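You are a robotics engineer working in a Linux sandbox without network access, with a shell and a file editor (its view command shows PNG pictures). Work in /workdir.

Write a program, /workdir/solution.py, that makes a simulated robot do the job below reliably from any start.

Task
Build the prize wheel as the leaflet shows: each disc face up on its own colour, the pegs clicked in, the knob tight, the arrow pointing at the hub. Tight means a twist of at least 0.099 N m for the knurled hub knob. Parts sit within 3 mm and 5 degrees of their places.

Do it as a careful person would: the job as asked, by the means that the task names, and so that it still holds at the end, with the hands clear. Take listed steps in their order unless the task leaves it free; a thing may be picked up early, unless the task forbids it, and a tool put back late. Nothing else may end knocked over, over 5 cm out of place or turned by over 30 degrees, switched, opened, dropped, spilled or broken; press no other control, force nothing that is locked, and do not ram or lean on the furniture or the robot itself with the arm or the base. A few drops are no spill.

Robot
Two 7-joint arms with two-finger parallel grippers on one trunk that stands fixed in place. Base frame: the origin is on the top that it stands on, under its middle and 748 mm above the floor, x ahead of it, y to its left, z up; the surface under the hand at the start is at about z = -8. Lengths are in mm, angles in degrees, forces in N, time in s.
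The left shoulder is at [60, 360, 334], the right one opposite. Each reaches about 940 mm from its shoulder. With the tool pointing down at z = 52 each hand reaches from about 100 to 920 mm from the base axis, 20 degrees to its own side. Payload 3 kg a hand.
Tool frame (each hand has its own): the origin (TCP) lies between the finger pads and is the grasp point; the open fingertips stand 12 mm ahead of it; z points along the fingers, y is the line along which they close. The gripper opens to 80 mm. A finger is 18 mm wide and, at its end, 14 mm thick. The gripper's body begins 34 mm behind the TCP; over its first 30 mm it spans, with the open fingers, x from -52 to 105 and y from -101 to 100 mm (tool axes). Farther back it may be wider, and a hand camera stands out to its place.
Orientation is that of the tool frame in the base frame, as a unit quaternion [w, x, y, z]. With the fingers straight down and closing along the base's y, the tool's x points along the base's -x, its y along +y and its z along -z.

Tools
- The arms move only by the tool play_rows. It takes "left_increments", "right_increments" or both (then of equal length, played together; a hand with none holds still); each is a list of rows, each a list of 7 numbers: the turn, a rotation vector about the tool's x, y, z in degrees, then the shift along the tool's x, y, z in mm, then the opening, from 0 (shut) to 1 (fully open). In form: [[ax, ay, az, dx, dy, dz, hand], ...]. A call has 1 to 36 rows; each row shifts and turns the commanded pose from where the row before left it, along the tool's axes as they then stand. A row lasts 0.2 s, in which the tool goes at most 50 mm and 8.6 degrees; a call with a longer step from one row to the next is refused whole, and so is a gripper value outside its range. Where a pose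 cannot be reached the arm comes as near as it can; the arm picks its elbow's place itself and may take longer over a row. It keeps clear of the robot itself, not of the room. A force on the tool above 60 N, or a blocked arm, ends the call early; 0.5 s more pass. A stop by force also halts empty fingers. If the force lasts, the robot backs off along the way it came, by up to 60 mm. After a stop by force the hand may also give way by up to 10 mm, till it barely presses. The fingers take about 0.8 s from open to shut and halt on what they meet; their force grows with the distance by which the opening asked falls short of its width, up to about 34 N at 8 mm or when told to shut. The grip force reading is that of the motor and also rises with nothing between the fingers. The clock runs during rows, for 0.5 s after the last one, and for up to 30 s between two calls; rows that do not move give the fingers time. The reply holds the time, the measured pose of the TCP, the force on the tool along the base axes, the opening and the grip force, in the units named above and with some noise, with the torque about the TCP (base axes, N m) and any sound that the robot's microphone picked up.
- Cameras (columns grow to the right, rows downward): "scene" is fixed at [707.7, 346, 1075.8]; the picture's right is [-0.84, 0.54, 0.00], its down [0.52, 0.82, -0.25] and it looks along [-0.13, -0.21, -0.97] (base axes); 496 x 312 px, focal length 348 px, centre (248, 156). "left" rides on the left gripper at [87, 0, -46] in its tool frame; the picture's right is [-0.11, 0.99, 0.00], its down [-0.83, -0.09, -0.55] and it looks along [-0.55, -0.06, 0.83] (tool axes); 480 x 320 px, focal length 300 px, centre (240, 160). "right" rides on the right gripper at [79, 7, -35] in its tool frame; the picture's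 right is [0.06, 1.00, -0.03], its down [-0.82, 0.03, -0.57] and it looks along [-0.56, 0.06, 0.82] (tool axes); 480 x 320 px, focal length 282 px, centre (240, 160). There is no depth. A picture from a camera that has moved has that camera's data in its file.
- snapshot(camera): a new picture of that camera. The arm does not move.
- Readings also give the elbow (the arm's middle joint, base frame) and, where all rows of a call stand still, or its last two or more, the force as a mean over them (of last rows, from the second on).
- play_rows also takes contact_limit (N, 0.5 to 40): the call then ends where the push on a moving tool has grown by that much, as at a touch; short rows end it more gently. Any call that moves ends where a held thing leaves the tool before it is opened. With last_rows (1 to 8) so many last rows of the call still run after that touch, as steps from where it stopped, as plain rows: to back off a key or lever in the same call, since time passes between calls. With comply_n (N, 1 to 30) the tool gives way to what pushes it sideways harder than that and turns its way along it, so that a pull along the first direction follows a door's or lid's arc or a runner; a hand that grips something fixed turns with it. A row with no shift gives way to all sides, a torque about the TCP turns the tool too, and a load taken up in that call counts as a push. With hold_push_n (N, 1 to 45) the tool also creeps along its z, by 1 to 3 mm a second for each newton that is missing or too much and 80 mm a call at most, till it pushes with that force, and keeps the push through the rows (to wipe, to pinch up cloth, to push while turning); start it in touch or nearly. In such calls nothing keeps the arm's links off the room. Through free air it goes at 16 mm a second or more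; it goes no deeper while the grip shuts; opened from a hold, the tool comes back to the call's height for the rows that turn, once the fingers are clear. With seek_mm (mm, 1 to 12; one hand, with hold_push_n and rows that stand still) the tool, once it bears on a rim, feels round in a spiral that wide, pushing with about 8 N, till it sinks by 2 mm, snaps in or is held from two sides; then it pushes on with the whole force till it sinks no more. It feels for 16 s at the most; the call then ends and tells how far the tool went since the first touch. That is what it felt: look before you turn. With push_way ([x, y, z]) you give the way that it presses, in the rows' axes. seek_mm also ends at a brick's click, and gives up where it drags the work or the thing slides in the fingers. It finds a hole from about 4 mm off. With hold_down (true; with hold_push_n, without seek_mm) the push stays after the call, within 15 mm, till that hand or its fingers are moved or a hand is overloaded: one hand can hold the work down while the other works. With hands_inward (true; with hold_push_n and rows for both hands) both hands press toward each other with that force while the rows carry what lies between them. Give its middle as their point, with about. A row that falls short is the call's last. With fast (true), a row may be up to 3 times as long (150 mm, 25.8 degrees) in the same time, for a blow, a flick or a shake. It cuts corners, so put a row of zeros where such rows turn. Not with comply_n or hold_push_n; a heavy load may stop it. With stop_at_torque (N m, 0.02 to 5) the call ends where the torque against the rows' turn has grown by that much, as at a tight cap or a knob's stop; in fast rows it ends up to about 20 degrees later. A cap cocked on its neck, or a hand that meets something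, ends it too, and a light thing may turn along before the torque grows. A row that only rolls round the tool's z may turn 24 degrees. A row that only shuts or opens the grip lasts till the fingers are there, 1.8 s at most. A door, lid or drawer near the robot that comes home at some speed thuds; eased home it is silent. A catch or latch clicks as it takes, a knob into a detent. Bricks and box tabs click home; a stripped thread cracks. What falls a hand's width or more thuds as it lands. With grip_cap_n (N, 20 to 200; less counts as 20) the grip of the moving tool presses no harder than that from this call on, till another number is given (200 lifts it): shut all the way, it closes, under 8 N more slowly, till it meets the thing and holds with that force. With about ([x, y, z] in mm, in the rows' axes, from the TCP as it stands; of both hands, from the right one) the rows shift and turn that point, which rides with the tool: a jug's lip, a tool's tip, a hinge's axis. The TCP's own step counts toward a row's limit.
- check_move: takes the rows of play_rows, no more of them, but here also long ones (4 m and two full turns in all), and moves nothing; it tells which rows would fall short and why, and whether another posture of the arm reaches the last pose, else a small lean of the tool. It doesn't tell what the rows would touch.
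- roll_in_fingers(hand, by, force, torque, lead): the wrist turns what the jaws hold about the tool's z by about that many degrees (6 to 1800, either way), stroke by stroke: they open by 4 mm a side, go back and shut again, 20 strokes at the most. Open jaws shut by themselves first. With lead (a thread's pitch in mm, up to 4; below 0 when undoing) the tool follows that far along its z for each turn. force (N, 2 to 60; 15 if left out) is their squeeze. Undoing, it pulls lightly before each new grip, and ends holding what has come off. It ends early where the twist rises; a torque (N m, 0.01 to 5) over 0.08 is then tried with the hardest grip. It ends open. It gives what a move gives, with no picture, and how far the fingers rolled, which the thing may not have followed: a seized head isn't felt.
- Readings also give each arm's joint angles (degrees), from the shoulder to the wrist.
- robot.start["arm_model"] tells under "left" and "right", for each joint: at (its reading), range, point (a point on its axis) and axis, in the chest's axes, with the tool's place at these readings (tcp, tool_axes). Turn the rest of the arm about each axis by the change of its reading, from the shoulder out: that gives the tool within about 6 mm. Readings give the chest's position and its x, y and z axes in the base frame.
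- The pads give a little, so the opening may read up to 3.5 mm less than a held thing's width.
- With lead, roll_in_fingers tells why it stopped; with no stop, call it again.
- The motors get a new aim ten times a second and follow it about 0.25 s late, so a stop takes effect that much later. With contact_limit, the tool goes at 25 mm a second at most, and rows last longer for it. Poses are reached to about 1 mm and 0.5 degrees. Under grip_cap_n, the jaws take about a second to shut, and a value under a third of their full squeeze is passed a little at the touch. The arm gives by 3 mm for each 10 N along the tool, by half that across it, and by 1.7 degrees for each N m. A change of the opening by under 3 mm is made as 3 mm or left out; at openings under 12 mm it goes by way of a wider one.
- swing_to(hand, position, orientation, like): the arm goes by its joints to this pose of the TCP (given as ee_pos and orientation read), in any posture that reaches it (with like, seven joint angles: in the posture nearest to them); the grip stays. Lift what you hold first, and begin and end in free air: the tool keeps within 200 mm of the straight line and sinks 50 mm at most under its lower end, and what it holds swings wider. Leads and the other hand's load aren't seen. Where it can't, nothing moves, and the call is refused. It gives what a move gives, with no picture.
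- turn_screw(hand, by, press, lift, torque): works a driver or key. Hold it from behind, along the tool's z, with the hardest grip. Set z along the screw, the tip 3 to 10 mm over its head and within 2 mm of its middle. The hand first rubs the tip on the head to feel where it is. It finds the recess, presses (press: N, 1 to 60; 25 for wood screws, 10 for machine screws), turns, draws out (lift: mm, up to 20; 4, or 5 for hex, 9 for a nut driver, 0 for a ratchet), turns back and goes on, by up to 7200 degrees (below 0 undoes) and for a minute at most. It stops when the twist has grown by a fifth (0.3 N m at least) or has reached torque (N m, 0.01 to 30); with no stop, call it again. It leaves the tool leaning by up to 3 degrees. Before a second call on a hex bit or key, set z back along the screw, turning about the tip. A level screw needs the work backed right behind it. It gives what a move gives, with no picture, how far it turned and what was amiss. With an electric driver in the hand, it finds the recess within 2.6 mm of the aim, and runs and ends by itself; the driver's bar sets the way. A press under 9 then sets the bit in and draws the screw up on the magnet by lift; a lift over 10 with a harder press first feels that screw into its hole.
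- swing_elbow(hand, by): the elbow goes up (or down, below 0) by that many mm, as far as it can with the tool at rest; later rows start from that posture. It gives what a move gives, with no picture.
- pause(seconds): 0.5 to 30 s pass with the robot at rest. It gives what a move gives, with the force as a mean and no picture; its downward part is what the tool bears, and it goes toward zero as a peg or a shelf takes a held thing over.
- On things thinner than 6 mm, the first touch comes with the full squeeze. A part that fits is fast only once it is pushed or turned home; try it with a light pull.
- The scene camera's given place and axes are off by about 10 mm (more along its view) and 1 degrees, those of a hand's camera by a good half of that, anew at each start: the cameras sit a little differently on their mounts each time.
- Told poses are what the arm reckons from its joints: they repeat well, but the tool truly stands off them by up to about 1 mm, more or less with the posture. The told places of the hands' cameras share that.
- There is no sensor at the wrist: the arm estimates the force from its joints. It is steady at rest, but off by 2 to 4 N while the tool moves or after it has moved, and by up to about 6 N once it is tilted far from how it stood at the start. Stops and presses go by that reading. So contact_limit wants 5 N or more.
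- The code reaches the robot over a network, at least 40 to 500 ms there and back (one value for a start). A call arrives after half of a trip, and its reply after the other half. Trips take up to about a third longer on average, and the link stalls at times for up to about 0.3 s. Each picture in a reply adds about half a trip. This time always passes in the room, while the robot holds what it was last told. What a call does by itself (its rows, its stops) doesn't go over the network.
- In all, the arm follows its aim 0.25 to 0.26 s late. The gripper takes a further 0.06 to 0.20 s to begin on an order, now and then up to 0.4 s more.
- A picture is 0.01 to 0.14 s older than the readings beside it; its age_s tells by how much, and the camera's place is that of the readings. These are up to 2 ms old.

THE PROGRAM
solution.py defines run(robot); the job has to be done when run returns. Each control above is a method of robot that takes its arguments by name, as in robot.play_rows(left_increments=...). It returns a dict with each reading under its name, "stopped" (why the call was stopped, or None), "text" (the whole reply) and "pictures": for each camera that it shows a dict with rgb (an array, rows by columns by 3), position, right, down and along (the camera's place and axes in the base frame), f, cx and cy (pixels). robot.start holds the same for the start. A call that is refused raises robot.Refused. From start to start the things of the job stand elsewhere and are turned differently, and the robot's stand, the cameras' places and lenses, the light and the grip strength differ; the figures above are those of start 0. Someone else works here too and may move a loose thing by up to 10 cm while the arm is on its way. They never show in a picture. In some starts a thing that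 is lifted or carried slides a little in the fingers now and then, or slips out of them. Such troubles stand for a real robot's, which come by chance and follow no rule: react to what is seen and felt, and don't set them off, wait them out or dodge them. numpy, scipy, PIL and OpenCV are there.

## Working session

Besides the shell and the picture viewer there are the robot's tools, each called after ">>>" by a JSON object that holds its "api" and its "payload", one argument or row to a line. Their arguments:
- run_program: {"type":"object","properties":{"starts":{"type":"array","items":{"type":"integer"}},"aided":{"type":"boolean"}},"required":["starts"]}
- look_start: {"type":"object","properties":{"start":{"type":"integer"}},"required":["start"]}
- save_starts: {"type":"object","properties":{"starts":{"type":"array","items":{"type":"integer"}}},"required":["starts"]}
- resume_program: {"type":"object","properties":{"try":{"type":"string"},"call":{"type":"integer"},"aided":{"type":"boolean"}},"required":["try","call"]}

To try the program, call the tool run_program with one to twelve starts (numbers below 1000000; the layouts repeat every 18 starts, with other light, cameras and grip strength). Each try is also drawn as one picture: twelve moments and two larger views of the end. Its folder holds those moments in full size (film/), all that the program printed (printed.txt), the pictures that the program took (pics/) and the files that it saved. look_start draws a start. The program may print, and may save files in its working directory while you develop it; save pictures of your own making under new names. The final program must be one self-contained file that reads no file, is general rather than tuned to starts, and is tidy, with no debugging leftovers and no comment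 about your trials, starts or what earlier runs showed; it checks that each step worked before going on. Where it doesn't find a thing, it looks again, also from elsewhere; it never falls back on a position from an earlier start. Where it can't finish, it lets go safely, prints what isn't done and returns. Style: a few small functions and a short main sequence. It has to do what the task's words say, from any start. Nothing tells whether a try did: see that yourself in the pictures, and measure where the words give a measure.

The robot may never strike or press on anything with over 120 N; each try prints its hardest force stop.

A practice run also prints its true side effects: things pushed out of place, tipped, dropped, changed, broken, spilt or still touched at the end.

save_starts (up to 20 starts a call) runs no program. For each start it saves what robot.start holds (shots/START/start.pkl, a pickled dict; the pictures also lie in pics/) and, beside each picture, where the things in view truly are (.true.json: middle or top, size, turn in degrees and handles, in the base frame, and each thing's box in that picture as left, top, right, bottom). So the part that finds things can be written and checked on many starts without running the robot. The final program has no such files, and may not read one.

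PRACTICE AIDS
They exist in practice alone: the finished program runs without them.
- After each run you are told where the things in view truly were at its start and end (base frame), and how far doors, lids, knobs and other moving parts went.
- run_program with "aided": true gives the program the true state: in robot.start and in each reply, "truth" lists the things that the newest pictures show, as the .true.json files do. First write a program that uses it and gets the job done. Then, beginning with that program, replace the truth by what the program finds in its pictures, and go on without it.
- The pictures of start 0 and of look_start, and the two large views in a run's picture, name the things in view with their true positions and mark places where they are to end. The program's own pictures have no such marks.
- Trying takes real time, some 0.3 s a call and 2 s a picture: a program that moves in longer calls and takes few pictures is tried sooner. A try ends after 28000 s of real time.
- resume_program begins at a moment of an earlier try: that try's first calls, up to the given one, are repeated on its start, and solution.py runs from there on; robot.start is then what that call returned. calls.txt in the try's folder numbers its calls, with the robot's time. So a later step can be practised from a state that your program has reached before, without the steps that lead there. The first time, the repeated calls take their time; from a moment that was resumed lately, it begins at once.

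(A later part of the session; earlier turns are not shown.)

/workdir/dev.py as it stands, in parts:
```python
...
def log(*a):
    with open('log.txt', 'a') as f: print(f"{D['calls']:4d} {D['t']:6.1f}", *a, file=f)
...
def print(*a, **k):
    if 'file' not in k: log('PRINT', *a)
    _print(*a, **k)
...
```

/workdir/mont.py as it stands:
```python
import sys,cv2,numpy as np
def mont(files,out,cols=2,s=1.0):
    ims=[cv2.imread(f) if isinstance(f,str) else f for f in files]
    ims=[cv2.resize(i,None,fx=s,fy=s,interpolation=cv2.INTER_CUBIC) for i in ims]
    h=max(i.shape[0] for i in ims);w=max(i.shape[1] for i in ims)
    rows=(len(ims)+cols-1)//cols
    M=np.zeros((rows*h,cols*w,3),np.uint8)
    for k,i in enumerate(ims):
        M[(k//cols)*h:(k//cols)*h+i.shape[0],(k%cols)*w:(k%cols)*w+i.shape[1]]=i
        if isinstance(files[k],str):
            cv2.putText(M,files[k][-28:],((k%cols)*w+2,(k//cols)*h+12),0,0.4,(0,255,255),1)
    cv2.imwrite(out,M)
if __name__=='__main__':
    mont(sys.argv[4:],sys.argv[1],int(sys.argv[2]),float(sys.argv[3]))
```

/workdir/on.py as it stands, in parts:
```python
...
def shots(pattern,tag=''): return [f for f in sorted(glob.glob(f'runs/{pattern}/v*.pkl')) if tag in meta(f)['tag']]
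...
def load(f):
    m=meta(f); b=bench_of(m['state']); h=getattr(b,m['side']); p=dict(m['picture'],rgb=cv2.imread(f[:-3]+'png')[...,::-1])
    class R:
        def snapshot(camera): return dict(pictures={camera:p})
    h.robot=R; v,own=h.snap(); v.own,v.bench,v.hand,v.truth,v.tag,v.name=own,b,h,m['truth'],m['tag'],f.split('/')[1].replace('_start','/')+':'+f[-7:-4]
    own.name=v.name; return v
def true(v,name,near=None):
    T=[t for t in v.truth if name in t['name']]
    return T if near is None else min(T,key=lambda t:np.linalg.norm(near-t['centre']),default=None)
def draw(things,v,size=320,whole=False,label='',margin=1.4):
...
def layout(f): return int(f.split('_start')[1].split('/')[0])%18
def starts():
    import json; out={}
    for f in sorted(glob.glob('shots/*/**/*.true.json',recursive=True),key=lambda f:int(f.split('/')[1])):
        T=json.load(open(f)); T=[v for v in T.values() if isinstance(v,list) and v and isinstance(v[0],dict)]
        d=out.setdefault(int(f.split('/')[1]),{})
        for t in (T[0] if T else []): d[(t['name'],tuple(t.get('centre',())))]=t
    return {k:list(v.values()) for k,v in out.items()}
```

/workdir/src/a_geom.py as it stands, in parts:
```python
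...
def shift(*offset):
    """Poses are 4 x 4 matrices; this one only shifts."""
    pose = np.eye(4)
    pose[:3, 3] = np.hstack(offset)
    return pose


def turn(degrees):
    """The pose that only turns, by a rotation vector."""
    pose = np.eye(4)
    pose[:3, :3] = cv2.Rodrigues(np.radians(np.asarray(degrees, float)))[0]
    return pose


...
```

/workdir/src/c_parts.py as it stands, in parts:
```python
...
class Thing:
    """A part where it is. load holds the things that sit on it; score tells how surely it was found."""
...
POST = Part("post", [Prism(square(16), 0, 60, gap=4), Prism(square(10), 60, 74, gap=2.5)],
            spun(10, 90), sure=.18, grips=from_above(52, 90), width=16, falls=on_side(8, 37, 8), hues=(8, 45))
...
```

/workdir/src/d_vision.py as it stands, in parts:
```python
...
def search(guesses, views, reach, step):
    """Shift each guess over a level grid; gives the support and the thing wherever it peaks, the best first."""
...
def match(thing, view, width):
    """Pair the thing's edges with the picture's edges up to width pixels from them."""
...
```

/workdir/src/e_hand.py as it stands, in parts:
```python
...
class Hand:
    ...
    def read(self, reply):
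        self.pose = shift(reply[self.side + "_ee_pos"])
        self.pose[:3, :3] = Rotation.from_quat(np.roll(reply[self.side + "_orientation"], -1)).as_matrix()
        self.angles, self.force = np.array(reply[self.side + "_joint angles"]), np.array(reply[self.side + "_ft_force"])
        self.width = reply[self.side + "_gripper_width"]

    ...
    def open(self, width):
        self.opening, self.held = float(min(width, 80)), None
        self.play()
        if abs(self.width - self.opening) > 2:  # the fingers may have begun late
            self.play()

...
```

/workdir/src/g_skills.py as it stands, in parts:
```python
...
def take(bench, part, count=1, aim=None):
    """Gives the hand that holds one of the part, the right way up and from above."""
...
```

```bash
cd /workdir && cat > t91.py <<'E'
from on import *
ims=[]
for k,T in starts().items():
    p=[t for t in T if 'pointer post' in t['name']]; w=[t for t in T if 'six' in t['name']]
    if p and w: print(k,k%18,p[0]['centre'],p[0]['yaw'],'wheel',w[0]['centre'], np.array(p[0]['centre'])-w[0]['centre'])
E
./py t91.py | cut -c1-200; for r in runs/03[5-9]_* runs/04[0-2]_*; do s=${r##*start}; echo -n "$s/$((s%18)): "; grep -m1 "INSPECT.*-> post" $r/log.txt | sed -E 's/.*-> post (\[[^]]*\]).*/\1/' | tr -d '\n'; grep -m1 "MEASURE_WHEEL" $r/log.txt | sed -E 's/.*wheel (\[[^]]*\]).*/\1/'; done
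```

```text
0 0 [631.0, -354.0, 42.0] -149.0 wheel [468.0, -267.0, 23.0] [163. -87.  19.]
1 1 [598.0, -398.0, 43.0] -158.0 wheel [467.0, -273.0, 24.0] [ 131. -125.   19.]
2 2 [654.0, -391.0, 42.0] 1.0 wheel [514.0, -281.0, 23.0] [ 140. -110.   19.]
3 3 [606.0, -282.0, 42.0] 9.0 wheel [451.0, -210.0, 24.0] [155. -72.  18.]
4 4 [635.0, -345.0, 45.0] 84.0 wheel [469.0, -257.0, 26.0] [166. -88.  19.]
5 5 [625.0, -269.0, 36.0] 76.0 wheel [452.0, -234.0, 19.0] [173. -35.  17.]
6 6 [673.0, -270.0, 44.0] 100.0 wheel [515.0, -205.0, 26.0] [158. -65.  18.]
7 7 [618.0, -388.0, 47.0] -118.0 wheel [463.0, -303.0, 29.0] [155. -85.  18.]
8 8 [618.0, -351.0, 47.0] 65.0 wheel [465.0, -234.0, 27.0] [ 153. -117.   20.]
9 9 [541.0, -348.0, 39.0] -54.0 wheel [450.0, -188.0, 21.0] [  91. -160.   18.]
10 10 [578.0, -333.0, 38.0] 18.0 wheel [423.0, -260.0, 21.0] [155. -73.  17.]
11 11 [680.0, -337.0, 43.0] -160.0 wheel [508.0, -258.0, 23.0] [172. -79.  20.]
12 12 [601.0, -328.0, 42.0] 28.0 wheel [426.0, -292.0, 24.0] [175. -36.  18.]
13 13 [624.0, -326.0, 39.0] -90.0 wheel [462.0, -256.0, 20.0] [162. -70.  19.]
14 14 [628.0, -365.0, 48.0] -54.0 wheel [477.0, -269.0, 30.0] [151. -96.  18.]
15 15 [622.0, -280.0, 47.0] 19.0 wheel [460.0, -197.0, 28.0] [162. -83.  19.]
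16 16 [672.0, -312.0, 45.0] 144.0 wheel [500.0, -235.0, 25.0] [172. -77.  20.]
17 17 [613.0, -275.0, 48.0] -140.0 wheel [467.0, -217.0, 29.0] [146. -58.  19.]
18 0 [631.0, -354.0, 42.0] -149.0 wheel [468.0, -267.0, 23.0] [163. -87.  19.]
19 1 [598.0, -398.0, 43.0] -158.0 wheel [467.0, -273.0, 24.0] [ 131. -125.   19.]
20 2 [655.0, -391.0, 42.0] 1.0 wheel [514.0, -281.0, 23.0] [ 141. -110.   19.]
21 3 [606.0, -282.0, 42.0] 9.0 wheel [451.0, -210.0, 24.0] [155. -72.  18.]
22 4 [635.0, -344.0, 45.0] 85.0 wheel [469.0, -257.0, 26.0] [166. -87.  19.]
23 5 [625.0, -269.0, 36.0] 76.0 wheel [452.0, -234.0, 19.0] [173. -35.  17.]
24 6 [673.0, -270.0, 44.0] 100.0 wheel [515.0, -205.0, 26.0] [158. -65.  18.]
25 7 [618.0, -388.0, 47.0] -118.0 wheel [463.0, -303.0, 29.0] [155. -85.  18.]
36 0 [631.0, -354.0, 42.0] -149.0 wheel [468.0, -267.0, 23.0] [163. -87.  19.]
37 1 [598.0, -398.0, 43.0] -158.0 wheel [467.0, -273.0, 24.0] [ 131. -125.   19.]
38 2 [655.0, -391.0, 42.0] 1.0 wheel [514.0, -281.0, 23.0] [ 141. -110.   19.]
54 0 [631.0, -354.0, 42.0] -149.0 wheel [468.0, -267.0, 23.0] [163. -87.  19.]
71/17: [ 466.8 -217.1   20.1]
72/0: [ 631.4 -353.3    4.4][ 468.9 -266.3   12.6]
73/1: [ 598.1 -398.3    5.3][ 467.  -273.    13.3]
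74/2: [ 654.9 -391.4    6. ][ 514.5 -281.5   13.9]
75/3: [ 606.1 -282.5    8.1][ 452.2 -210.2   15.6]
76/4: [ 634.2 -344.7    7. ][ 468.  -256.8   15.3]
77/5: [ 625.4 -268.8    1.9][ 451.9 -233.8    9.3]
78/6: [ 672.7 -269.3    8.7][ 514.7 -204.7   16.3]
71/17: 64/10: 79/7: [431.2 353.5  11.7][ 463.5 -302.2   18.9]
80/8: [ 618.4 -351.1    7.6][ 465.4 -234.7   16.1]
81/9: [ 540.  -348.3    4.4][ 449.3 -188.4   12. ]
82/10: [ 577.7 -332.6    3.7][ 422.7 -259.7   11.2]
83/11: [ 679.7 -336.7    4.5][ 507.4 -258.4   12.9]
84/12: [ 600.9 -328.3    8. ][ 426.3 -291.5   15.5]
85/13: [ 623.3 -324.9    2.9][ 461.3 -255.7   10.7]
86/14: [ 627.8 -364.4   12.3][ 477.1 -268.4   20.2]
87/15: [ 621.4 -279.4   10.6][ 460.  -196.3   18.6]
88/16: [ 672.2 -312.4    6.9][ 500.4 -235.1   15.2]
89/17: [ 613.6 -274.4   12. ][ 467.1 -217.2   19.9]
90/0: [ 630.6 -353.6    5. ][ 468.6 -266.3   13.1]
91/1: [ 597.8 -397.7    5.4][ 466.7 -272.6   13.4]
92/2: [ 654.3 -391.4    6. ][ 514.2 -281.3   13.9]
93/3: [ 605.8 -282.1    7.2][ 451.2 -210.2   14.7]
94/4: [ 635.2 -344.8    6.7][ 468.9 -257.    15. ]
94/4: 100/10: [ 423.6 -260.    11.5]
101/11: [ 679.6 -336.5    5. ][ 507.1 -257.9   13.3]
102/12: [ 600.8 -328.3    7.5][ 426.2 -291.7   15.1]
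95/5: [ 624.8 -269.4    2. ][ 451.4 -234.3    9.5]
96/6: [ 673.  -269.9    9.3][ 515.  -204.7   16.8]
97/7: [ 618.  -388.4   11.2][ 462.9 -303.1   19. ]
98/8: [ 617.9 -350.5    7.8][ 465.2 -234.6   16.3]
99/9: [ 541.2 -348.1    3.7][ 450.3 -188.    11.3]
103/13: [ 624.2 -325.6    2.7][ 462.3 -256.3   10.5]
104/14: [ 628.8 -364.2   11.7][ 477.5 -268.2   19.6]
105/15: [ 621.8 -280.    10.1][ 460.3 -196.6   18.2]
106/16: [ 672.1 -312.6    7.3][ 500.4 -235.2   15.6]
107/17: [ 467.3 -217.2   19.8]
108/0: [ 630.7 -353.3    4. ][ 468.  -266.8   12.1]
109/1: [ 598.4 -397.5    7.1][ 467.3 -272.2   15.1]
110/2: [ 654.4 -391.6    6. ][ 513.7 -281.6   13.9]
```

```bash
cd /workdir && cat > t91.py <<'E'
from on import *
ims={}
for r in sorted(glob.glob('runs/03[5-9]_*')+glob.glob('runs/04[12]_*')):
    fs=shots(r[5:],'set_post.take.pick')
    if fs:
        v=load(fs[0]); t=true(v,'pointer post')
        if t and t[0]['tilt']<5:
            th=Thing(POST,shift(np.array(t[0]['centre'])-37*Z)@turn(Z*t[0]['yaw']))
            ims[layout(fs[0])]=draw([th],v,200,label=str(layout(fs[0])),margin=1.8)
L=[ims[k] for k in sorted(ims)]
while len(L)%6: L.append(0*L[0])
cv2.imwrite('/tmp/m.png',np.vstack([np.hstack(L[i:i+6]) for i in range(0,len(L),6)]))
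E
./py t91.py
```

```text
(no output)
```

View /tmp/m.png

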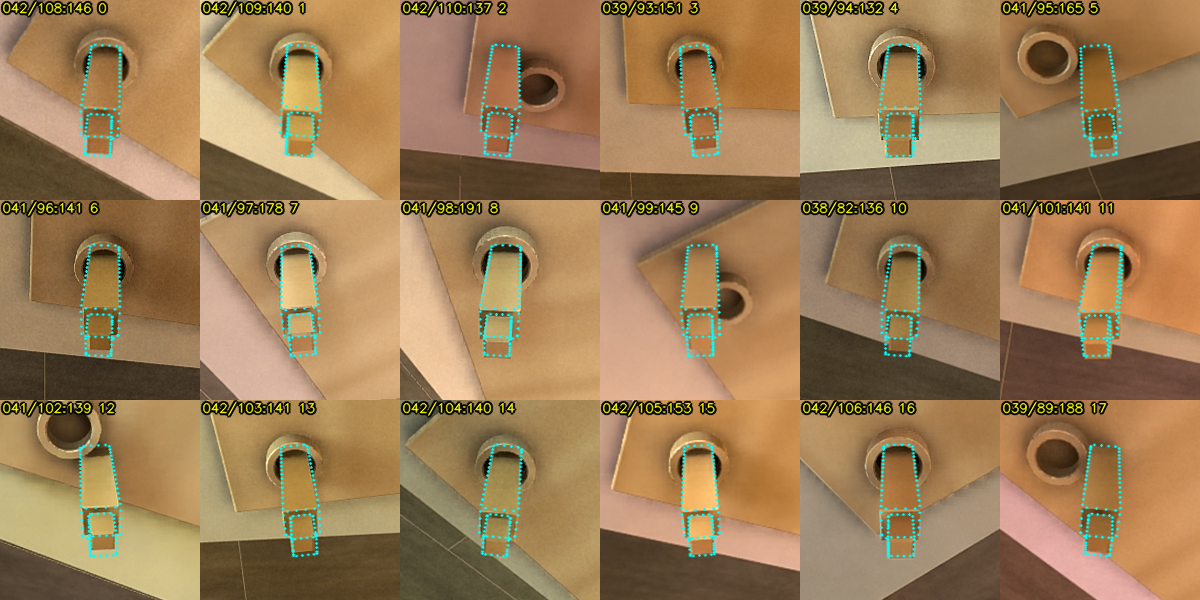

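```bash
cd /workdir && cat > t92.py <<'E'
import glob,re
for r in sorted(glob.glob('runs/0[2-4]*_start*')):
    s=int(r.split('start')[1])
    try: L=open(r+'/log.txt').read().splitlines()
    except: continue
    idx=[i for i,l in enumerate(L) if 'set_post.take.pick' in l]
    if not idx: continue
    i=idx[0]
    bg=[l for l in L[:i] if 'BEST_GRIP' in l]
    seg=[l for l in L[i:i+14] if 'grasp.feel_to' in l or 'grip.open' in l or 'lift.move' in l or 'grasp.move' in l][:3]
    hv=[l for l in L[i:i+22] if 'HOVER' in l]
    f=lambda l: re.sub(r'.*?\[(.*?)\] F \[(.*?)\] w ([0-9.]+).*',r'[\1] F[\2] w\3',l).replace(',','')
    if s%18 in (2,5,9,12,17): print(r[5:],s%18,re.sub(r'.* x (\[.*?\]).*',r'\1',bg[-1]) if bg else '',' '.join(map(f,seg[:2])),hv[0].split('ERR')[-1][:34] if hv else 'NOHOVER')
E
python3 t92.py | sort -k2 -n | cut -c1-210
```

```text
024_start2 2 [-1. -0. -0.] [654.8 -390.6 57.8] F[-0.3 0.8 0.6] w29.3 [655.0 -390.9 57.5] F[0.0 1.4 1.9] w15.7  [ 0.4  1.3 -0.6] true tilt 0 poin
035_start74 2 [-1. -0. -0.] [656.0 -391.2 56.7] F[-1.4 0.0 1.1] w29.5 [656.0 -391.2 56.7] F[-2.0 0.3 1.1] w15.8  [1.2 0.8 0.8] true tilt 0 pointe
039_start92 2 [-1. -0. -0.] [654.5 -391.6 58.4] F[0.2 1.6 -2.0] w29.4 [654.4 -391.6 58.2] F[0.1 1.6 -1.7] w15.8  [ 0.9  0.9 -0.2] true tilt 1 poin
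042_start110 2 [-1. -0. -0.] [654.4 -392.0 57.7] F[-0.6 -3.1 0.5] w29.6 [655.2 -392.5 60.6] F[-1.3 -2.1 0.4] w15.6  [-7.3 -7.9 -0.9] true tilt 5 poin
027_start23 5 [ 1.  -0.2 -0. ] [624.5 -269.4 50.7] F[-0.3 1.2 0.6] w28.8 [624.5 -269.4 50.6] F[-0.4 1.1 0.4] w15.0  [-0.2  0.7  0.1] true tilt 0 poin
034_start59 5 [-1.   0.3 -0. ] [624.2 -268.0 50.4] F[0.4 0.3 0.0] w28.8 [624.1 -268.1 50.4] F[0.4 0.4 0.4] w14.9  [ 0.2  0.2 -0.4] true tilt 0 poin
035_start77 5 [-1.   0.3 -0. ] [625.7 -269.2 49.8] F[1.1 -1.2 2.6] w29.0 [625.7 -269.2 49.8] F[1.0 -1.2 2.7] w15.0  [ 0.7  1.  -0.2] true tilt 0 poin
041_start95 5 [-1.   0.3 -0. ] [624.7 -269.0 50.3] F[0.5 -0.2 -0.1] w28.8 [624.7 -269.0 50.3] F[0.6 -0.3 0.0] w14.9  [ 0.7  1.  -0.1] true tilt 0 poin
024_start9 9 [-0.8 -0.6 -0. ] [540.4 -348.5 54.4] F[1.0 -0.8 0.7] w29.0 [540.5 -348.6 54.6] F[-0.1 -0.2 0.8] w15.1  [-0.4  1.3  0.8] true tilt 0 poin
032_start45 9 [-0.8 -0.6 -0. ] [540.8 -348.4 52.9] F[-2.0 1.8 0.5] w29.3 [540.7 -348.4 52.8] F[-2.0 1.9 0.5] w15.1 NOHOVER
034_start63 9 [-0.8 -0.6 -0. ] [539.6 -347.7 52.6] F[0.7 -1.3 2.0] w28.9 [539.7 -347.8 52.8] F[0.7 -1.3 2.1] w15.2  [-0.5  0.2  0.2] true tilt 0 poin
038_start81 9 [-0.8 -0.6 -0. ] [540.0 -348.5 53.4] F[-2.8 -0.8 -1.2] w29.0 [540.0 -348.6 53.5] F[-3.0 -0.4 -0.9] w15.0  [-1.8  0.1  0.8] true tilt 0 poin
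041_start99 9 [-0.8 -0.6 -0. ] [541.3 -347.4 52.5] F[-1.0 -2.8 -0.2] w29.1 [541.3 -347.5 52.3] F[-1.5 -3.2 0.2] w0.0 NOHOVER
024_start12 12 [-0.9 -0.5 -0. ] [599.6 -328.7 57.0] F[1.8 -0.6 2.5] w29.0 [599.5 -328.7 56.8] F[1.7 -0.6 2.5] w14.9  [ 1.6 -0.8  0.3] true tilt 1 poin
034_start66 12 [-0.9 -0.5 -0. ] [600.6 -328.6 56.7] F[0.0 0.8 2.2] w29.0 [600.5 -328.7 56.7] F[0.0 0.9 2.2] w15.0  [0.2 0.4 0.5] true tilt 0 pointe
038_start84 12 [-0.9 -0.4 -0. ] [601.5 -328.1 56.8] F[0.8 -0.8 2.2] w28.8 [601.9 -328.2 58.7] F[0.9 -1.7 6.1] w14.4  [ 0.1 -0.1  0.7] true tilt 1 poin
041_start102 12 [-0.9 -0.5 -0. ] [600.6 -328.7 56.1] F[-0.1 -0.6 2.4] w28.8 [600.6 -328.7 56.1] F[-0.1 -0.7 2.4] w15.0  [ 0.5  0.1 -0.1] true tilt 0 poin
024_start17 17 [-0.6  0.8 -0. ] [613.1 -274.2 63.7] F[-1.6 -1.4 -0.1] w29.4 [612.9 -274.0 64.2] F[-2.3 -1.5 1.0] w15.6  [ 0.1  0.7 -0. ] true tilt 2 poin
033_start53 17 [-0.8 -0.6 -0. ] [613.9 -274.7 62.0] F[0.8 -1.0 -0.7] w29.4 [613.9 -274.6 62.1] F[0.8 -1.0 -0.7] w15.8 NOHOVER
039_start89 17 [-0.8 -0.6 -0. ] [613.4 -274.0 62.2] F[-0.6 -0.4 1.6] w29.2 [613.3 -274.0 62.0] F[-0.5 -0.6 1.5] w15.6  [-0.7  0.1 -0. ] true tilt 0 poin
```

```bash
cd /workdir && cat > t92.py <<'E'
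import glob,re,numpy as np,collections
np.set_printoptions(suppress=True,precision=1)
pat=re.compile(r'.*?\[(.*?)\] F \[(.*?)\] w ([0-9.]+)')
def p(l):
    m=pat.match(l); return np.array(eval(m[1])),np.array(eval(m[2])),float(m[3])
cnt=collections.Counter(); dz=collections.defaultdict(list)
for r in sorted(glob.glob('runs/0[2-4]*_start*')):
    s=int(r.split('start')[1])
    try: L=open(r+'/log.txt').read().splitlines()
    except: continue
    name=''; err=''
    for i,l in enumerate(L[:-1]):
        if 'INSPECT' in l and '-> None' not in l: name=l.split('-> ')[1].split()[0]+('L' if re.search(r'\] tilt (8|9)\d',l) else ''); err=l.split('ERR')[-1][:18]
        if 'grasp.feel_to' in l and 'grip.open' in L[i+1]:
            a,b=p(l),p(L[i+1]); cnt[name]+=1; d=b[0]-a[0]; dz[name].append(d[2])
            if abs(d[2])>(.45 if name=='post' else .9) or b[2]<3 and name=='post': print(r[5:],s%18,name,l[:5],d,b[1]-a[1],b[2],err)
print(cnt); print({k:np.percentile(v,[5,50,95]) for k,v in dz.items()})
E
python3 t92.py | cut -c1-310
```

```text
024_start17 17 post  618  [-0.2  0.2  0.5] [-0.7 -0.1  1.1] 15.6  [0.8 0.8 0.6] tru
027_start21 3 pegL  565  [0. 0. 1.] [-0.4 -0.1  0.1] 9.3  [ 0.1 -0.1  1.8] 
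032_start38 2 knob  140  [ 1.6 -0.2  5.5] [1.1 0.  8.9] 16.5  134  249.3 INSPEC
032_start38 2 knob  173  [0.7 0.2 1.4] [ 0.1 -0.6  3.2] 30.4  [-0.1 -0.   0.7] 
032_start40 4 pegL  782  [ 0.   0.4 -1. ] [-0.1 -0.2 -0.2] 10.5  [-1.1  0.9 -0.8] 
032_start40 4 pegL  873  [-0.3 -0.1 -1.2] [ 0.2  0.2 -0.4] 10.9  [-1.5  0.8 -0.8] 
032_start40 4 pegL 1015  [-0.1 -0.1 -1. ] [-0.7 -0.2 -0.7] 10.9  [-0.6  0.2  0.2] 
032_start47 11 pegL  515  [ 0.2  0.  -1. ] [-0.2  0.4  0.5] 11.0  [ 0.5  0.5 -0.5] 
033_start50 14 arrow 1348  [-0.6  0.4 -1.1] [ 0.9 -1.  -1.9] 24.5  [-0.3  0.8  0.1] 
033_start52 16 pegL  902  [-0.1  0.1  1.1] [0.3 0.1 1. ] 10.9  [ 0.7 -0.7  0.1] 
034_start61 7 pegL  542  [-0.3  0.  -1.2] [ 0.8  0.3 -0.6] 10.1  536 1122.4 INSPEC
034_start69 15 post  844  [-0.1  0.  -1. ] [ 0.2  0.3 -1. ] 16.0  [-0.4 -0.1  0.6] 
034_start70 16 pegL  613  [ 0.1 -0.5  1.6] [ 1.1 -0.3  1.7] 30.0  [ 0.3  0.9 -0. ] 
035_start71 17 disc  142  [ 0.1  0.3 -1. ] [-1.4  0.1 -1.2] 42.1  [-0.5 -0.5  0.6] 
035_start72 0 pegL  453  [0.1 0.1 0.9] [-0.6 -1.1  0.6] 10.3  [-0.6 -1.3 -0.5] 
035_start76 4 disc  168  [ 0.  -0.3  1.2] [ 0.9 -0.1 -0.3] 43.8  [0.1 0.4 0.1] tru
038_start84 12 post  665  [ 0.4 -0.1  1.9] [ 0.1 -0.9  3.9] 14.4  [-0.1 -0.3  0.9] 
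039_start90 0 peg  382  [0.4 0.  1.5] [0.3 0.  0.1] 10.9  [0.3 0.5 0.6] tru
039_start93 3 pegL  481  [0.6 0.  1.1] [ 0.3 -0.1  1.1] 9.7  [-0.5  0.2 -0.7] 
039_start94 4 pegL  304  [-0.1  0.1  1. ] [-0.6  0.6  0.6] 10.8  [ 0.3  0.2 -0.1] 
041_start99 9 post  634  [ 0.  -0.1 -0.2] [-0.5 -0.4  0.4] 0.0  [ 0.2 -0.1 -0.4] 
042_start106 16 pegL  454  [-0.1  0.  -1. ] [-0.1  0.   0.2] 34.2  [-0.3 -0.5  0.8] 
042_start110 2 post  654  [ 0.8 -0.5  2.9] [-0.7  1.  -0.1] 15.6  [-0.6 -0.6  0.6] 
Counter({'pegL': 569, 'disc': 557, 'knob': 111, 'bearing': 104, 'wheel': 104, 'peg': 96, 'arrow': 82, 'post': 71, 'postL': 4, 'knobL': 1})
{'bearing': array([-0.2,  0.1,  0.2]), 'wheel': array([-0.2,  0.1,  0.2]), 'knob': array([-0.3,  0. ,  0.4]), 'disc': array([-0.2,  0.1,  0.2]), 'pegL': array([-0.2,  0.1,  0.3]), 'peg': array([-0.1,  0.1,  0.3]), 'post': array([-0.2,  0. ,  0.4]), 'arrow': array([-0.2,  0.1,  0.2]), 'postL': array([0.1, 0.2,
```

```bash
cd /workdir && cat src/h_steps.py; ls ex
```

```text
# ---------------------------------------------------------------- getting to know the bench

def find_large(bench, hand, part, xy, height_slack):
    """Look for a large part from high above the spot, then from round it; gives the thing and the view."""
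    for offset in (0, 0), (60, 140), (60, -140):
        target = at_height(np.add(xy, offset), bench.table)
        view = bench.look(hand, target, 400, 0)
        guesses = resting(part, bench.size, along_sight(view, target, range(-height_slack, height_slack + 1, 16)))
        for score, thing in hunt(guesses, [view], 180, 5, (7, 7, height_slack / 5, 0, 0, 3))[:1]:
            if score > part.sure:
                return thing, view
    raise Mishap(f"the {part.name} is not to be seen")


def circle_wheel(bench, hand, target):
    ways = (300, 35, -70), (165, 25, -10), (215, 10, 60), (205, 42, 140)
    return [bench.look(hand, target, distance, slant, yaw - 40 * (hand is bench.left)) for distance, slant, yaw in ways]


def measure_wheel(bench):
    """The wheel tells the kit's size, the table's height and how the right camera sits."""
    hand = bench.right
    wheel, view = find_large(bench, hand, WHEEL, (500, -240), 48)
    views = [view] + circle_wheel(bench, hand, (*wheel.place[:2], 25))
    wheel = calibrate(wheel, views, 20, 5)
    bench.size, bench.table = wheel.size, wheel.place[2] - 20.2 * wheel.size
    bench.loose.append(wheel)
    views += bench.scan(FRONT_RIGHT, (BEARING, KNOB, POST))
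    board = Thing(BOARD, shift(45 * bench.size, 0, bench.table), bench.size)
    board.load = [board.fitting(RACK, shift(12 * Z))]
    guesses = [board.after(shift(wheel.place[:2], 0) @ turn(Z * yaw)) for yaw in range(-25, 26)]
    bench.find_board("right board", views, guesses, 4)


def find_stand(bench, hand):
    """Find the stand, its spindle and its socket for the post."""
    stand, view = find_large(bench, hand, STAND, (500, 60), 0)
    corners = [fit(stand.fitting(MORTISE, pose @ shift(CORNER, 0) @ turn(225 * Z)), [view], (1, 1, 0)) for pose in spun(90)]
    index = np.argmax([certainty(corner, [view]) for corner in corners])
    stand.pose = stand.pose @ spun(90)[index]
    bench.fixed.update(stand=stand, spindle=stand.fitting(SPINDLE, np.eye(4)), mortise=corners[index])


def stand_from_afar(bench):
    """Where the fixed camera sees the stand's middle, if it does."""
    picture = bench.robot.snapshot(camera="scene")["pictures"]["scene"]
    view = View(picture, camera_pose(picture), Lens(), [])
    found = hunt(bench.fixed["stand"].twisted(range(-45, 45, 3)), [view], 160, 5, (5, 5, 0, 0, 0, 3))
    return found[0][1].place[:2] if found and found[0][0] > .6 * STAND.sure else np.full(2, np.nan)


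def view_fixture(bench, hand, name):
    """Look closely at the spindle or the post's socket; gives it and the views."""
    for _ in range(2):
        if name in bench.fixed:
            views = bench.look_round(hand, bench.fixed[name].at([0, 0, 35]), 200)
            for _, guess in search([bench.fixed[name]], views, 30, 1.5)[:1]:
                seen = fit(guess, views, FLAT if guess.part is MORTISE else FLAT[:2])
                if support(seen, views) > seen.part.sure:
                    return seen, views
        find_stand(bench, hand)
    raise Mishap(f"the {name} is not to be seen")


def survey_left(bench):
    """Learn how the left camera sits, and find what lies on its side."""
    wheel = bench.fixed["wheel"]
    views = circle_wheel(bench, bench.left, wheel.at([0, 0, 10]))
    bench.fixed["wheel"] = wheel = calibrate(wheel, views, 0, 0)
    bench.hues = field_hues(wheel, views)
    views = bench.scan(BACK_LEFT, (DISC, ARROW)) + bench.scan(FRONT_LEFT[::-1], (DISC, ARROW, PEG))
    board = Thing(BOARD, shift(540, 350, bench.table), bench.size)
    board.load = tuple(board.fitting(HOLDER, shift(x, y, 12)) for x in (65, 115) for y in (-90, -40, 10))
    bench.find_board("left board", views, board.twisted(range(-24, 25, 2)), 120)


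def view_wheel(bench, hand):
    """Find the mounted wheel anew, as it turns freely; gives the views."""
    wheel = bench.fixed["wheel"]
    views = [bench.look(hand, wheel.at([0, 0, 5]), 260, 24, yaw) for yaw in (-60, 60)]
    for reach in 6, 110:
        for _, guess in search(wheel.twisted(range(-30, 30, 3)), views, reach, 3)[:1]:
            seen = fit(guess, views, FLAT)
            if support(seen, views) > WHEEL.sure:
                bench.move_stand(seen.place[:2])
                yaws = range(-40, 41, 2)
                scores = [support(stand, views, blur=2) for stand in bench.fixed["stand"].twisted(yaws)]
                bench.move_stand(seen.place[:2], yaws[np.argmax(scores)])
                bench.fixed["wheel"] = seen
                return views
    raise Mishap("the wheel is not to be seen on its stand")


def take_stock(bench, hand):
    """Note how the wheel is turned and what sits on it; gives the views."""
    views = view_wheel(bench, hand)
    wheel = bench.fixed["wheel"]
    hues = field_hues(wheel, views)
    misfits = [np.nansum(abs(wrapped(np.roll(hues, -k) - bench.hues))) for k in range(6)]
    wheel.pose = wheel.pose @ spun(60)[np.argmin(misfits)]
    seated = {part: [wheel.fitting(part, pose) for pose in poses] for part, poses in SEATS.items()}
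    bench.filled[DISC] = [k for k in bench.filled[DISC] if hand.held or emblem(seated[DISC][k], views) > EMBLEM]
    bench.filled[PEG] = [k for k in bench.filled[PEG] if not mouth_shade(seated[PEG][k], views) < DARK]
    wheel.load = wheel.fitting(KNOB, KNOB_SEAT), *(seated[part][k] for part in SEATS for k in bench.filled[part])
    return views


# ---------------------------------------------------------------- the leaflet's steps

def bearing_is_on(bench):
    if not bench.things():
        measure_wheel(bench)
    spindle, views = view_fixture(bench, bench.right, "spindle")
    bench.move_stand(spindle.place[:2])
    bench.scene_error = stand_from_afar(bench) - spindle.place[:2]
    return sits(spindle.fitting(BEARING, shift(0, 0, 1.2)), views)


def mount_bearing(bench):
    """The bearing slides the last bit by itself, as the spindle would meet the palm."""
    hand = take(bench, BEARING)
    tip = hover(bench, hand, bench.fixed["spindle"], [shift(0, 0, 57) @ pose for pose in spun(15)], 25)
    seat(hand, raised(tip, -40), 40, 12)


def wheel_is_on(bench):
    if "wheel" in bench.fixed:
        view_wheel(bench, bench.right)
        survey_left(bench)
    return "wheel" in bench.fixed


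def mount_wheel(bench):
    """The wheel blocks the hand's camera, so the fixed one has to tell whether the stand was moved meanwhile."""
    hand, spindle = take(bench, WHEEL), bench.fixed["spindle"]
    goal = hover(bench, hand, spindle, [shift(0, 0, 21.3) @ pose for pose in spun(15)], 65)
    seen = stand_from_afar(bench) - bench.scene_error
    if np.linalg.norm(seen - spindle.place[:2]) > 5:
        bench.move_stand(seen)
        raise Mishap("the stand is no longer where it was")
    wheel = hand.held.after(goal)
    seat(hand, goal, 45 * bench.size, 15)
    bench.fixed["wheel"] = wheel


def knob_is_tight(bench):
    views = view_wheel(bench, bench.right)
    wheel = bench.fixed["wheel"]
    knobs = [wheel.fitting(KNOB, raised(KNOB_SEAT, height)) for height in (0, 4, 8)]
    wheel.load = knobs[:1] if support(best_fit(knobs, views, (1, 1, 1)), views) > .7 * KNOB.sure else []
    return bench.tight and wheel.load


def screw_knob(bench):
    """A knob that sits on the spindle is turned on from there; one that doesn't catch the thread is taken off again."""
    hand, wheel = bench.right, bench.fixed["wheel"]
    if wheel.load and not holder(bench):
        grips, hand.opening = [wheel.frame(raised(KNOB_SEAT @ grip, 6)) for grip in KNOB.grips], 45
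        grip = grips[bench.choose(hand, grips)]
        bench.travel(hand, raised(grip, 30))
        lower(hand, raised(grip, 6), 6)
    else:
        hand = take(bench, KNOB)
        lower(hand, hover(bench, hand, wheel, [KNOB_SEAT @ pose for pose in spun(15)], 25), 10)
    hand.held, stop = None, None
    for _ in range(3):
        stop = stop or hand.call("roll_in_fingers", hand=hand.side, by=1800, lead=1.25, torque=.16)["stopped"]
    bench.tight = "twist" in (stop or "")
    if not stop:
        hand.call("roll_in_fingers", hand=hand.side, by=-720, lead=-1.25)
        if hand.width < KNOB.width * bench.size + 3:
            hand.grip(Thing(KNOB, hand.pose @ inverse(KNOB.grips[0]), bench.size))
            raise Slip("the knob does not catch the thread")
    let_go(hand)
    expect(bench.tight, "the knob does not get tight")


def discs_are_in(bench):
    take_stock(bench, bench.left)
    return not bench.empty(DISC)


def field_for(bench, disc, empty):
    """The field of the disc's colour; the other discs help to tell near colours apart."""
    others = sorted((thing for thing in bench.loose if thing.part is DISC), key=lambda thing: -thing.score)
    misfit = np.array([wrapped(thing.hue - bench.hues[empty]) ** 2 for thing in [disc, *others][:len(empty)]])
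    misfit[1:] = np.fmin(misfit[1:], 200)
    return empty[linear_sum_assignment(misfit)[1][0]]


def place_disc(bench):
    """A disc that stops high is taken again a quarter turn round, which centres it over its ring."""
    empty = bench.empty(DISC)
    hand = take(bench, DISC, len(empty))
    field = field_for(bench, hand.held, empty)
    for play in 1, 1.5, 2:
        goal = hover(bench, hand, bench.fixed["wheel"], [SEATS[DISC][field] @ pose for pose in spun(15)], 25)
        disc, height = hand.held.after(goal), lower(hand, goal, 4)
        let_go(hand)
        if height < play:
            return bench.filled[DISC].append(field)
        grips = [disc.frame(grip) for grip in from_above(17.5) if abs(disc.frame(grip)[:3, 1] @ goal[:3, 1]) < .55]
        grasp(hand, disc, grips[bench.choose(hand, grips)], 18)
    raise Mishap("the disc does not sink into its ring")


def press_head(bench, peg, seated):
    """Click in with the shut fingers a peg that only went part of the way; gives whether it is home."""
    hand = bench.busy
    touch_top(bench, peg, 180)
    home = hand.click() or hand.pose[2, 3] - FINGERTIP < seated.at(17 * Z)[2] + 1
    hand.move(raised(hand.pose, 30))
    return home


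def pegs_are_in(bench):
    """A peg that stands in a socket without having clicked is pressed home, or else taken out again."""
    views = take_stock(bench, bench.busy)
    for socket in bench.empty(PEG):
        seated = bench.fixed["wheel"].fitting(PEG, SEATS[PEG][socket])
        if mouth_shade(seated, views) > LIGHT and not holder(bench):
            closer = bench.look_round(bench.busy, seated.place)
            peg = bench.level_or_leaning(fit(seated.after(shift(4 * Z)), closer, (1, 1, 3)), closer)
            if certainty(peg, closer) < PEG.sure or not has_its_colour(peg, closer):
                continue
            if (peg.tilt < 12 or bench.troubles) and press_head(bench, peg, seated):
                bench.filled[PEG].append(socket)
                bench.doubt = None
                return pegs_are_in(bench)
            pick(bench, peg, closer)
    return not bench.empty(PEG)


def place_peg(bench):
    """A peg that sinks without a click is let go, to be looked at; one that stays on the rim is tried a little aside."""
    hand, wheel = take(bench, PEG), bench.fixed["wheel"]
    socket = min(bench.empty(PEG), key=lambda k: wheel.frame(SEATS[PEG][k])[1, 3])
    for offset in (0, 0), (1.7, 0), (-1.7, 0), (0, 1.4), (0, -1.4), (3, 0), (-3, 0):
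        goal = hover(bench, hand, wheel, [SEATS[PEG][socket] @ pose for pose in spun(180)], 24) @ shift(offset, 0)
        touch = lower(hand, goal, 10)
        if hand.click():
            bench.filled[PEG].append(socket)
            return let_go(hand, 40)
        if hand.short_of(goal) < touch - 3.2:
            bench.doubt = goal[:2, 3]
            return let_go(hand, 40)
        lift(hand)
    raise Mishap("the peg does not go into its socket")


def post_stands(bench):
    view_wheel(bench, bench.right)
    mortise, views = view_fixture(bench, bench.right, "mortise")
    bench.fixed["mortise"] = mortise
    mortise.pose = shift(mortise.place) @ turn(Z * bearing_of(bench.fixed["wheel"].place - mortise.place))
    post = mortise.fitting(POST, POST_SEAT)
    bench.fixed.pop("post", None)
    if sits(post, views):
        bench.fixed["post"] = post
    return "post" in bench.fixed


def set_post(bench):
    hand = take(bench, POST)
    seat(hand, hover(bench, hand, bench.fixed["mortise"], [POST_SEAT @ pose for pose in spun(90)], 45), 12, 5)
    bench.fixed["post"] = bench.fixed["mortise"].fitting(POST, POST_SEAT)


def arrow_points(bench):
    """Whether the arrow sits on the post and points at the hub; one that sits amiss is taken off again."""
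    post = bench.fixed["post"]
    aim = post.fitting(ARROW, ARROW_SEAT)
    views = bench.look_round(bench.left, aim.place)
    arrow = best_fit(aim.twisted(range(-10, 11, 5)), views, (2, 2, 3, 2, 2, 6))
    if holder(bench) or certainty(arrow, views) < ARROW.sure:
        bench.fixed["post"] = fit(post, views, (1, 1))
        expect(sits(post, views) or post_stands(bench), "the post no longer stands")
        return False
    if abs(bearing_of(arrow.local(bench.fixed["wheel"].place))) < 3.5 and abs(arrow.place[2] - aim.place[2]) < 2.8:
        bench.fixed["arrow"] = arrow
        return True
    pick(bench, arrow, views)
    return False


def fit_arrow(bench):
    post = bench.fixed["post"]
    hand = take(bench, ARROW, aim=post.frame(ARROW_SEAT))
    seat(hand, hover(bench, hand, post, [ARROW_SEAT], 40), 14, 5)


# ---------------------------------------------------------------- the main sequence

DISCS, PEGS = (DISC, discs_are_in, place_disc), (PEG, pegs_are_in, place_peg)
STEPS = [(BEARING, bearing_is_on, mount_bearing),
         (WHEEL, wheel_is_on, mount_wheel),
         (KNOB, knob_is_tight, screw_knob),
         DISCS,
         PEGS,
         DISCS,  # one may have had to make room for a fallen peg
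         (POST, post_stands, set_post),
         (ARROW, arrow_points, fit_arrow),
         DISCS, PEGS]  # a last look


def recover(bench, take_anew):
    """Draw back after a mishap, and remember what not to try again and where to look for the part."""
    bench.failed += bench.chosen
    with contextlib.suppress(Mishap):
        bench.busy.move(bench.busy.pose @ shift(-30 * Z))
        if take_anew and holder(bench):
            lay_down(bench, holder(bench))
    if not holder(bench):
        bench.troubles.append(bench.busy.pose[:2, 3])
        bench.doubt = bench.troubles[-1] if bench.doubt is None else bench.doubt


def carry_out(bench, part, is_done, work):
    mishaps = 0
    for _ in range(25):
        bench.chosen = []
        try:
            if is_done(bench):
                bench.loose = [thing for thing in bench.loose if thing.part is not part]
                bench.doubt = None
                return True
            work(bench)
            bench.failed, bench.troubles, mishaps = [], [], 0
        except Mishap as mishap:
            print("Mishap:", mishap)
            mishaps += 1
            recover(bench, isinstance(mishap, Slip) or mishaps % 2 == 0 and part is not WHEEL)
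            if mishaps > 7:
                break
    return False


def withdraw(bench, hand):
    with contextlib.suppress(Mishap):
        if hand.held:
            lay_down(bench, hand)
        bench.park(hand)


def run(robot):
    bench, done = Bench(robot), {part: False for part, _, _ in STEPS}
    try:
        for part, is_done, work in STEPS:
            done[part] = carry_out(bench, part, is_done, work)
            if not done[part]:
                break
    finally:
        if not all(done.values()):
            print("Not done:", ", ".join(part.name for part in done if not done[part]))
        for hand in bench.hands:
            withdraw(bench, hand)
arm.py
base.py
drop.py
e1.py
e2.py
e3.py
e4.py
e5.py
e6.py
e7.py
e7b.py
e8.py
faults.py
hand0.py
scene.py
stress.py
unclick.py
x1.py
```

```bash
cd /workdir && cat src/f_bench.py
```

```text
# ---------------------------------------------------------------- the bench

FLAT, FREE = (3, 3, 0, 0, 0, 8), (3, 3, 3, 10, 10, 8)  # the slack in fitting a level thing, and one that may lean
COLUMN = np.outer(range(-15, 50, 5), Z)
FRONT_RIGHT = (630, -330), (610, -180), (630, -40)  # spots from which a quarter of the bench is looked over
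BACK_RIGHT = (420, -330), (440, -170), (450, 0)
FRONT_LEFT = (640, 180), (600, 310), (640, 450)
BACK_LEFT = (430, 220), (370, 350), (420, 470)


def leaflet_gaps(points):
    """The leaflet leans just in front of the trunk; how far the points are above its room, and how far beside it."""
    return points[:, 2] - np.interp(points[:, 0], (170, 330), (260, -30)), abs(points[:, 1] - 45) - 250


def reach_cost(hand, pose):
    """The strain on the joints, and how much the wrist would crowd the leaflet's top edge."""
    angles = hand.posture(pose)
    if angles is None:
        return np.inf
    wrist = hand.joints.forward(angles)[1][5]
    gap = np.linalg.norm(wrist - np.clip(wrist, (0, -200, 0), (170, 290, 260)))
    return hand.joints.strain(angles) + max(0, 140 - gap) / 5


class Bench:
    """The hands and what is known of the things: fixtures by their names, and the parts that still lie about."""

    def __init__(self, robot):
        self.hands = self.left, self.right = Hand(robot, "left"), Hand(robot, "right")
        self.robot, self.size, self.table, self.scene_error = robot, 1, 0, None
        self.fixed, self.loose, self.filled, self.tight = {}, [], {DISC: [], PEG: []}, False
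        self.busy, self.doubt, self.hues = self.right, None, None
        self.chosen, self.failed, self.troubles, self.missed = [], [], [], set()

    def other(self, hand):
        return self.left if hand is self.right else self.right

    def hand_at(self, place):
        return self.left if place[1] > 60 and self.hues is not None else self.right

    def things(self):
        return [*self.fixed.values(), *self.loose]

    def empty(self, part):
        """The numbers of the wheel's seats that still lack this part."""
        return [k for k in range(6) if k not in self.filled[part]]

    def move_stand(self, spindle_xy, yaw=0):
        change = shift(spindle_xy, 0) @ turn(Z * yaw) @ shift(-self.fixed["spindle"].place[:2], 0)
        self.fixed = {name: thing if thing.part is BOARD else thing.after(change) for name, thing in self.fixed.items()}

    def gaps(self, points):
        """How far each point is from the nearest thing."""
        gaps = np.minimum(points[:, 2] - self.table, np.maximum(*leaflet_gaps(points)))
        for thing in self.things():
            near = np.linalg.norm(points - thing.place, axis=1) < thing.part.radius + 30
            if near.any():
                gaps[near] = np.minimum(gaps[near], thing.distance(points[near]))
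        return gaps

    def crowding(self, hand, pose, span):
        """By how many millimetres the hand would lack room."""
        fingers, body = (self.gaps(moved(pose, cloud)) for cloud in (np.vstack(hand.fingers(span)), hand.body()))
        nearness = np.exp(-abs(fingers) / 5).mean() + np.exp(-abs(body) / 20).max()
        return 2 * max(0, 2 - fingers.min()) + max(0, 6 - body.min()) + nearness

    def choose(self, hand, poses, costs=0, spans=None):
        """The index of the pose that is in easy reach, has room, takes little turning and hasn't failed before."""
        costs = costs + np.array([(difference(pose, hand.pose) + difference(pose, shift(pose[:3, 3]) @ DOWN)) / 2500
                                  + sum(likeness(pose, other) for other in self.failed) for pose in poses])
        best, lowest = None, np.inf
        for index in np.argsort(costs):
            pose, cost = poses[index], costs[index]
            if cost < lowest:
                cost += self.crowding(hand, pose, spans[index] if spans else hand.span)
            for height in 0, 60:
                if cost < lowest:
                    cost += reach_cost(hand, raised(pose, height)) / 2
            if cost < lowest:
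                best, lowest = index, cost - .05
        expect(best is not None, "a place is out of reach")
        self.chosen.append(poses[best])
        return best

    def headroom(self, points):
        """How far the points stand above everything that is near them."""
        above, beside = leaflet_gaps(points)
        tops = np.maximum(self.table + 35, (points[:, 2] - above) * (beside < 0))
        for thing in self.things() + [piece for base in self.things() for piece in base.load]:
            for prism in thing.part.prisms:
                near = prism.outline.distance(thing.local(at_height(points[:, :2], thing.place[2]))[:, :2]) < 35
                near &= np.linalg.norm((points - thing.place)[:, :2], axis=1) < thing.part.radius + 35
                tops[near] = np.maximum(tops[near], thing.at(prism.skin())[:, 2].max())
        return (points[:, 2] - tops).min()

    def travel(self, hand, goal, alone=True):
        other = self.other(hand)
        if alone and other.sign * (other.pose - goal)[1, 3] < 380:
            self.park(other)
        if abs(hand.angles[2]) > 30 and goal[2, 3] > self.table + 160:
            hand.unwind(self.table + 200)
        path = hand.path(goal)
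        cloud = np.vstack([*hand.fingers(hand.span), hand.body(), *hand.load()])
        self.busy = hand
        hand.fly(path, [pose[2, 3] + 12 - self.headroom(moved(pose, cloud)) for pose in path])

    def park(self, hand):
        pose = shift(480, hand.sign * 470 + 60, 240) @ DOWN
        if difference(hand.pose, pose) > 20:
            self.travel(hand, pose, alone=False)

    def look(self, hand, target, distance, slant, yaw=0):
        """A view of the target, from as near to the given direction as the hand can get."""
        changes = np.array(list(itertools.product((0, 50, 100), range(-180, 180, 20), range(-80, 81, 40))))
        poses = [hand.viewpoint(target, distance + farther, yaw + aside, slant, roll) for farther, aside, roll in changes]
        self.travel(hand, poses[self.choose(hand, poses, abs(changes) @ [.03, .03, .004])])
        return hand.snap()[0]

    def look_round(self, hand, target, distance=185):
        """Two slanted views, from a side on which no fixture hides the target."""
        def hidden(yaws):
            return sum(np.sum(thing.distance(target + at_height(polar(-26, yaws), 7)) < 2) for thing in self.fixed.values())

        sides = [np.array([-55, 55]) + yaw for yaw in sorted(range(-120, 121, 30), key=abs)]
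        return [self.look(hand, target, distance, 38, yaw) for yaw in min(sides, key=hidden)]

    def bases(self):
        return [thing for thing in self.things() if thing.part in (STAND, WHEEL)]

    def levels(self, xy):
        return [np.r_[xy, self.table + height * self.size] for height in (0, 12.2)]

    def guesses(self, part, xy, reach):
        """How the part may rest near this spot; one that went missing may have fallen, also on the stand or the wheel."""
        levels = self.levels(xy)
        if part not in self.missed:
            return resting(part, self.size, levels)
        for base in self.bases():
            outside = base.part.prisms[0].outline.distance(base.local(levels[0])[:2])
            tops = range(0, 14 if self.filled[DISC] else 5, 13 if reach else 4) if base.part is WHEEL else (0,)
            if outside < reach + 1:
                levels = levels * bool(outside > -reach - 3) + [np.r_[xy, base.place[2] + top] for top in tops]
        return resting(part, self.size, levels, part.falls)

    def is_loose(self, thing):
        """Whether a find rests on something, and is neither a picture in the leaflet nor a piece of what is built."""
        return ((thing.skin[:, 2].min() < self.table + 15 or self.gaps(thing.skin).min() < 5)
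                and np.max(leaflet_gaps(thing.middle[None])) > -10
                and all(base.distance(thing.middle + COLUMN[3:]).min() > 1 for base in self.bases()))

    def is_new(self, thing, views):
        """Whether a find is a loose thing, and neither a known one over again nor an empty ring."""
        twins = [other for other in self.loose if other.part is thing.part]
        if thing.part is DISC and emblem(thing, views) < EMBLEM:
            twins += [self.fixed["wheel"].fitting(DISC, seat) for seat in SEATS[DISC]]
        return self.is_loose(thing) and all(twin.distance(thing.middle + COLUMN).min() > 1 for twin in twins)

    def distrust(self, thing):
        """How often, after a first time, something went wrong at the place of a thing that has rivals."""
        if thing.part not in SEATS and thing.score > 1.5 * thing.part.sure:
            return 0
        return max(0, sum(np.linalg.norm(spot - thing.middle[:2]) < 25 for spot in self.troubles) - 1)

    def scan(self, spots, parts, slant=5):
        """Look down on the spots and note the parts round them, and a board that was moved; gives the views."""
        views = [self.look(self.hand_at(spot), (*spot, self.table), 275, slant) for spot in spots]
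        for name, board in list(self.fixed.items()):
            near = np.linalg.norm(board.place[:2] - np.mean(spots, 0)) < 250
            if board.part is BOARD and near and support(board, views) < BOARD.sure:
                self.find_board(name, views, board.twisted(range(-30, 31, 2)), 120)
        low, high = np.min(spots, 0) - 90, np.max(spots, 0) + 90
        grid = list(itertools.product(*(np.linspace(a, b, int((b - a) / 88) + 2) for a, b in zip(low, high))))
        for part in parts:
            self.loose = [thing for thing in self.loose
                          if thing.part is not part or (thing.place[:2] < low).any() or (thing.place[:2] > high).any()]
            guesses = [guess for xy in grid for guess in self.guesses(part, xy, 45)]
            step = 4.5 if part in (WHEEL, ARROW) else 2.5
            for score, thing in hunt(guesses, views, 45, step, FREE if part is WHEEL else FLAT, 40):
                if score > .75 * part.sure and self.is_new(thing, views):
                    self.loose.append(replace(thing, hue=disc_hue(thing, views), score=score))
        return views

    def find_board(self, name, views, guesses, reach):
        for _, guess in search(guesses, views, reach, 4)[:1]:
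            self.fixed[name] = fit(guess, views, (3, 3, 0, 0, 0, 2))

    def level_or_leaning(self, level, views):
        def merit(thing):
            return support(thing, views) / (1 + np.clip(-self.gaps(thing.skin).min() - 1, 0, 5) / 10)

        if level.part is KNOB:
            return knob_as_it_lies(level, views)
        if level.tilt > 135:
            return level
        guesses = [level.tipped(angles).after(shift(0, 0, height)) for height in (-5, 0, 5)
                   for angle in (12, 24, 36) for angles in polar(angle, np.arange(0, 360, 720 / angle))]
        starts = [level] + [guess for _, guess in search(guesses, views, 8, 2)[:8]]
        leaning = max((fit(start, views, FREE) for start in starts), key=merit)
        differs = abs(np.sort(leaning.skin[:, 2]) - np.sort(level.skin[:, 2])).max() > 3.5
        return leaning if merit(leaning) > (1.1 if differs else 1.4) * merit(level) else level

    def inspect(self, guess, views):
        """How the part truly lies, or None if it isn't there."""
        guesses = self.guesses(guess.part, guess.middle[:2], 0)
        found = [self.level_or_leaning(level, views) for tilt in (0, 90, 180)
                 for _, level in hunt([thing for thing in guesses if abs(thing.tilt - tilt) < 45], views, 20, 2, FLAT, 6)[:1]]
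        scores = [(certainty(thing, views) + knurling(thing, views)) / 3 if thing.part is KNOB else certainty(thing, views)
                  for thing in found] * np.array([self.is_loose(thing) for thing in found])
        if max(scores, default=0) < max(guess.part.sure, CHANCE):
            return None
        thing = found[np.argmax(scores)]
        return replace(thing, hue=disc_hue(thing, views), score=guess.score, face_down=is_face_down(thing, views))

    def forget_doubtful(self, guess, views):
        """Strike off the guess, and weak finds near it that its close views don't bear out; each part's best find stays."""
        surest = {thing.part: thing for thing in sorted(self.loose, key=lambda thing: thing.score)}
        self.loose.remove(guess)
        self.loose = [thing for thing in self.loose if thing.score > 1.3 * thing.part.sure or thing is surest[thing.part]
                      or np.linalg.norm(thing.middle - guess.middle) > 70 or certainty(thing, views) > .75 * thing.part.sure]

    def priority(self, thing):
        """Sure finds come first, and above all what fell on the wheel."""
        on_wheel = thing.place[2] > self.table + 33 and thing.score > 1.1 * thing.part.sure
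        return thing.score * (1 + on_wheel) - .1 * self.distrust(thing)

    def find(self, part, count=1):
        """Look until so many of the part are known; gives one, seen closely, and those views."""
        here = np.clip(self.fixed["stand"].place[:2] if self.doubt is None else self.doubt, (400, -400), (660, 500))
        zones = [FRONT_RIGHT, BACK_RIGHT] + [FRONT_LEFT, BACK_LEFT] * (self.hues is not None)
        zones = sorted(zones, key=lambda zone: -np.linalg.norm(zone[1] - here)) + [here + polar(45, np.array([0, 120, 240]))]
        while True:
            known = [thing for thing in self.loose if thing.part is part]
            if self.doubt is not None or zones and sum(not self.distrust(thing) for thing in known) < count:
                self.doubt = None
                self.missed.add(part)
                self.scan(zones.pop(), [part], (15, 5, 25)[len(self.troubles) % 3])
                continue
            expect(known, f"no {part.name} is to be seen")
            guess = max(known, key=self.priority)
            views = self.look_round(self.hand_at(guess.place), guess.middle, 240 if part is WHEEL else 185)
            self.forget_doubtful(guess, views)
            thing = self.inspect(guess, views)
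            if thing:
                return thing, views
```

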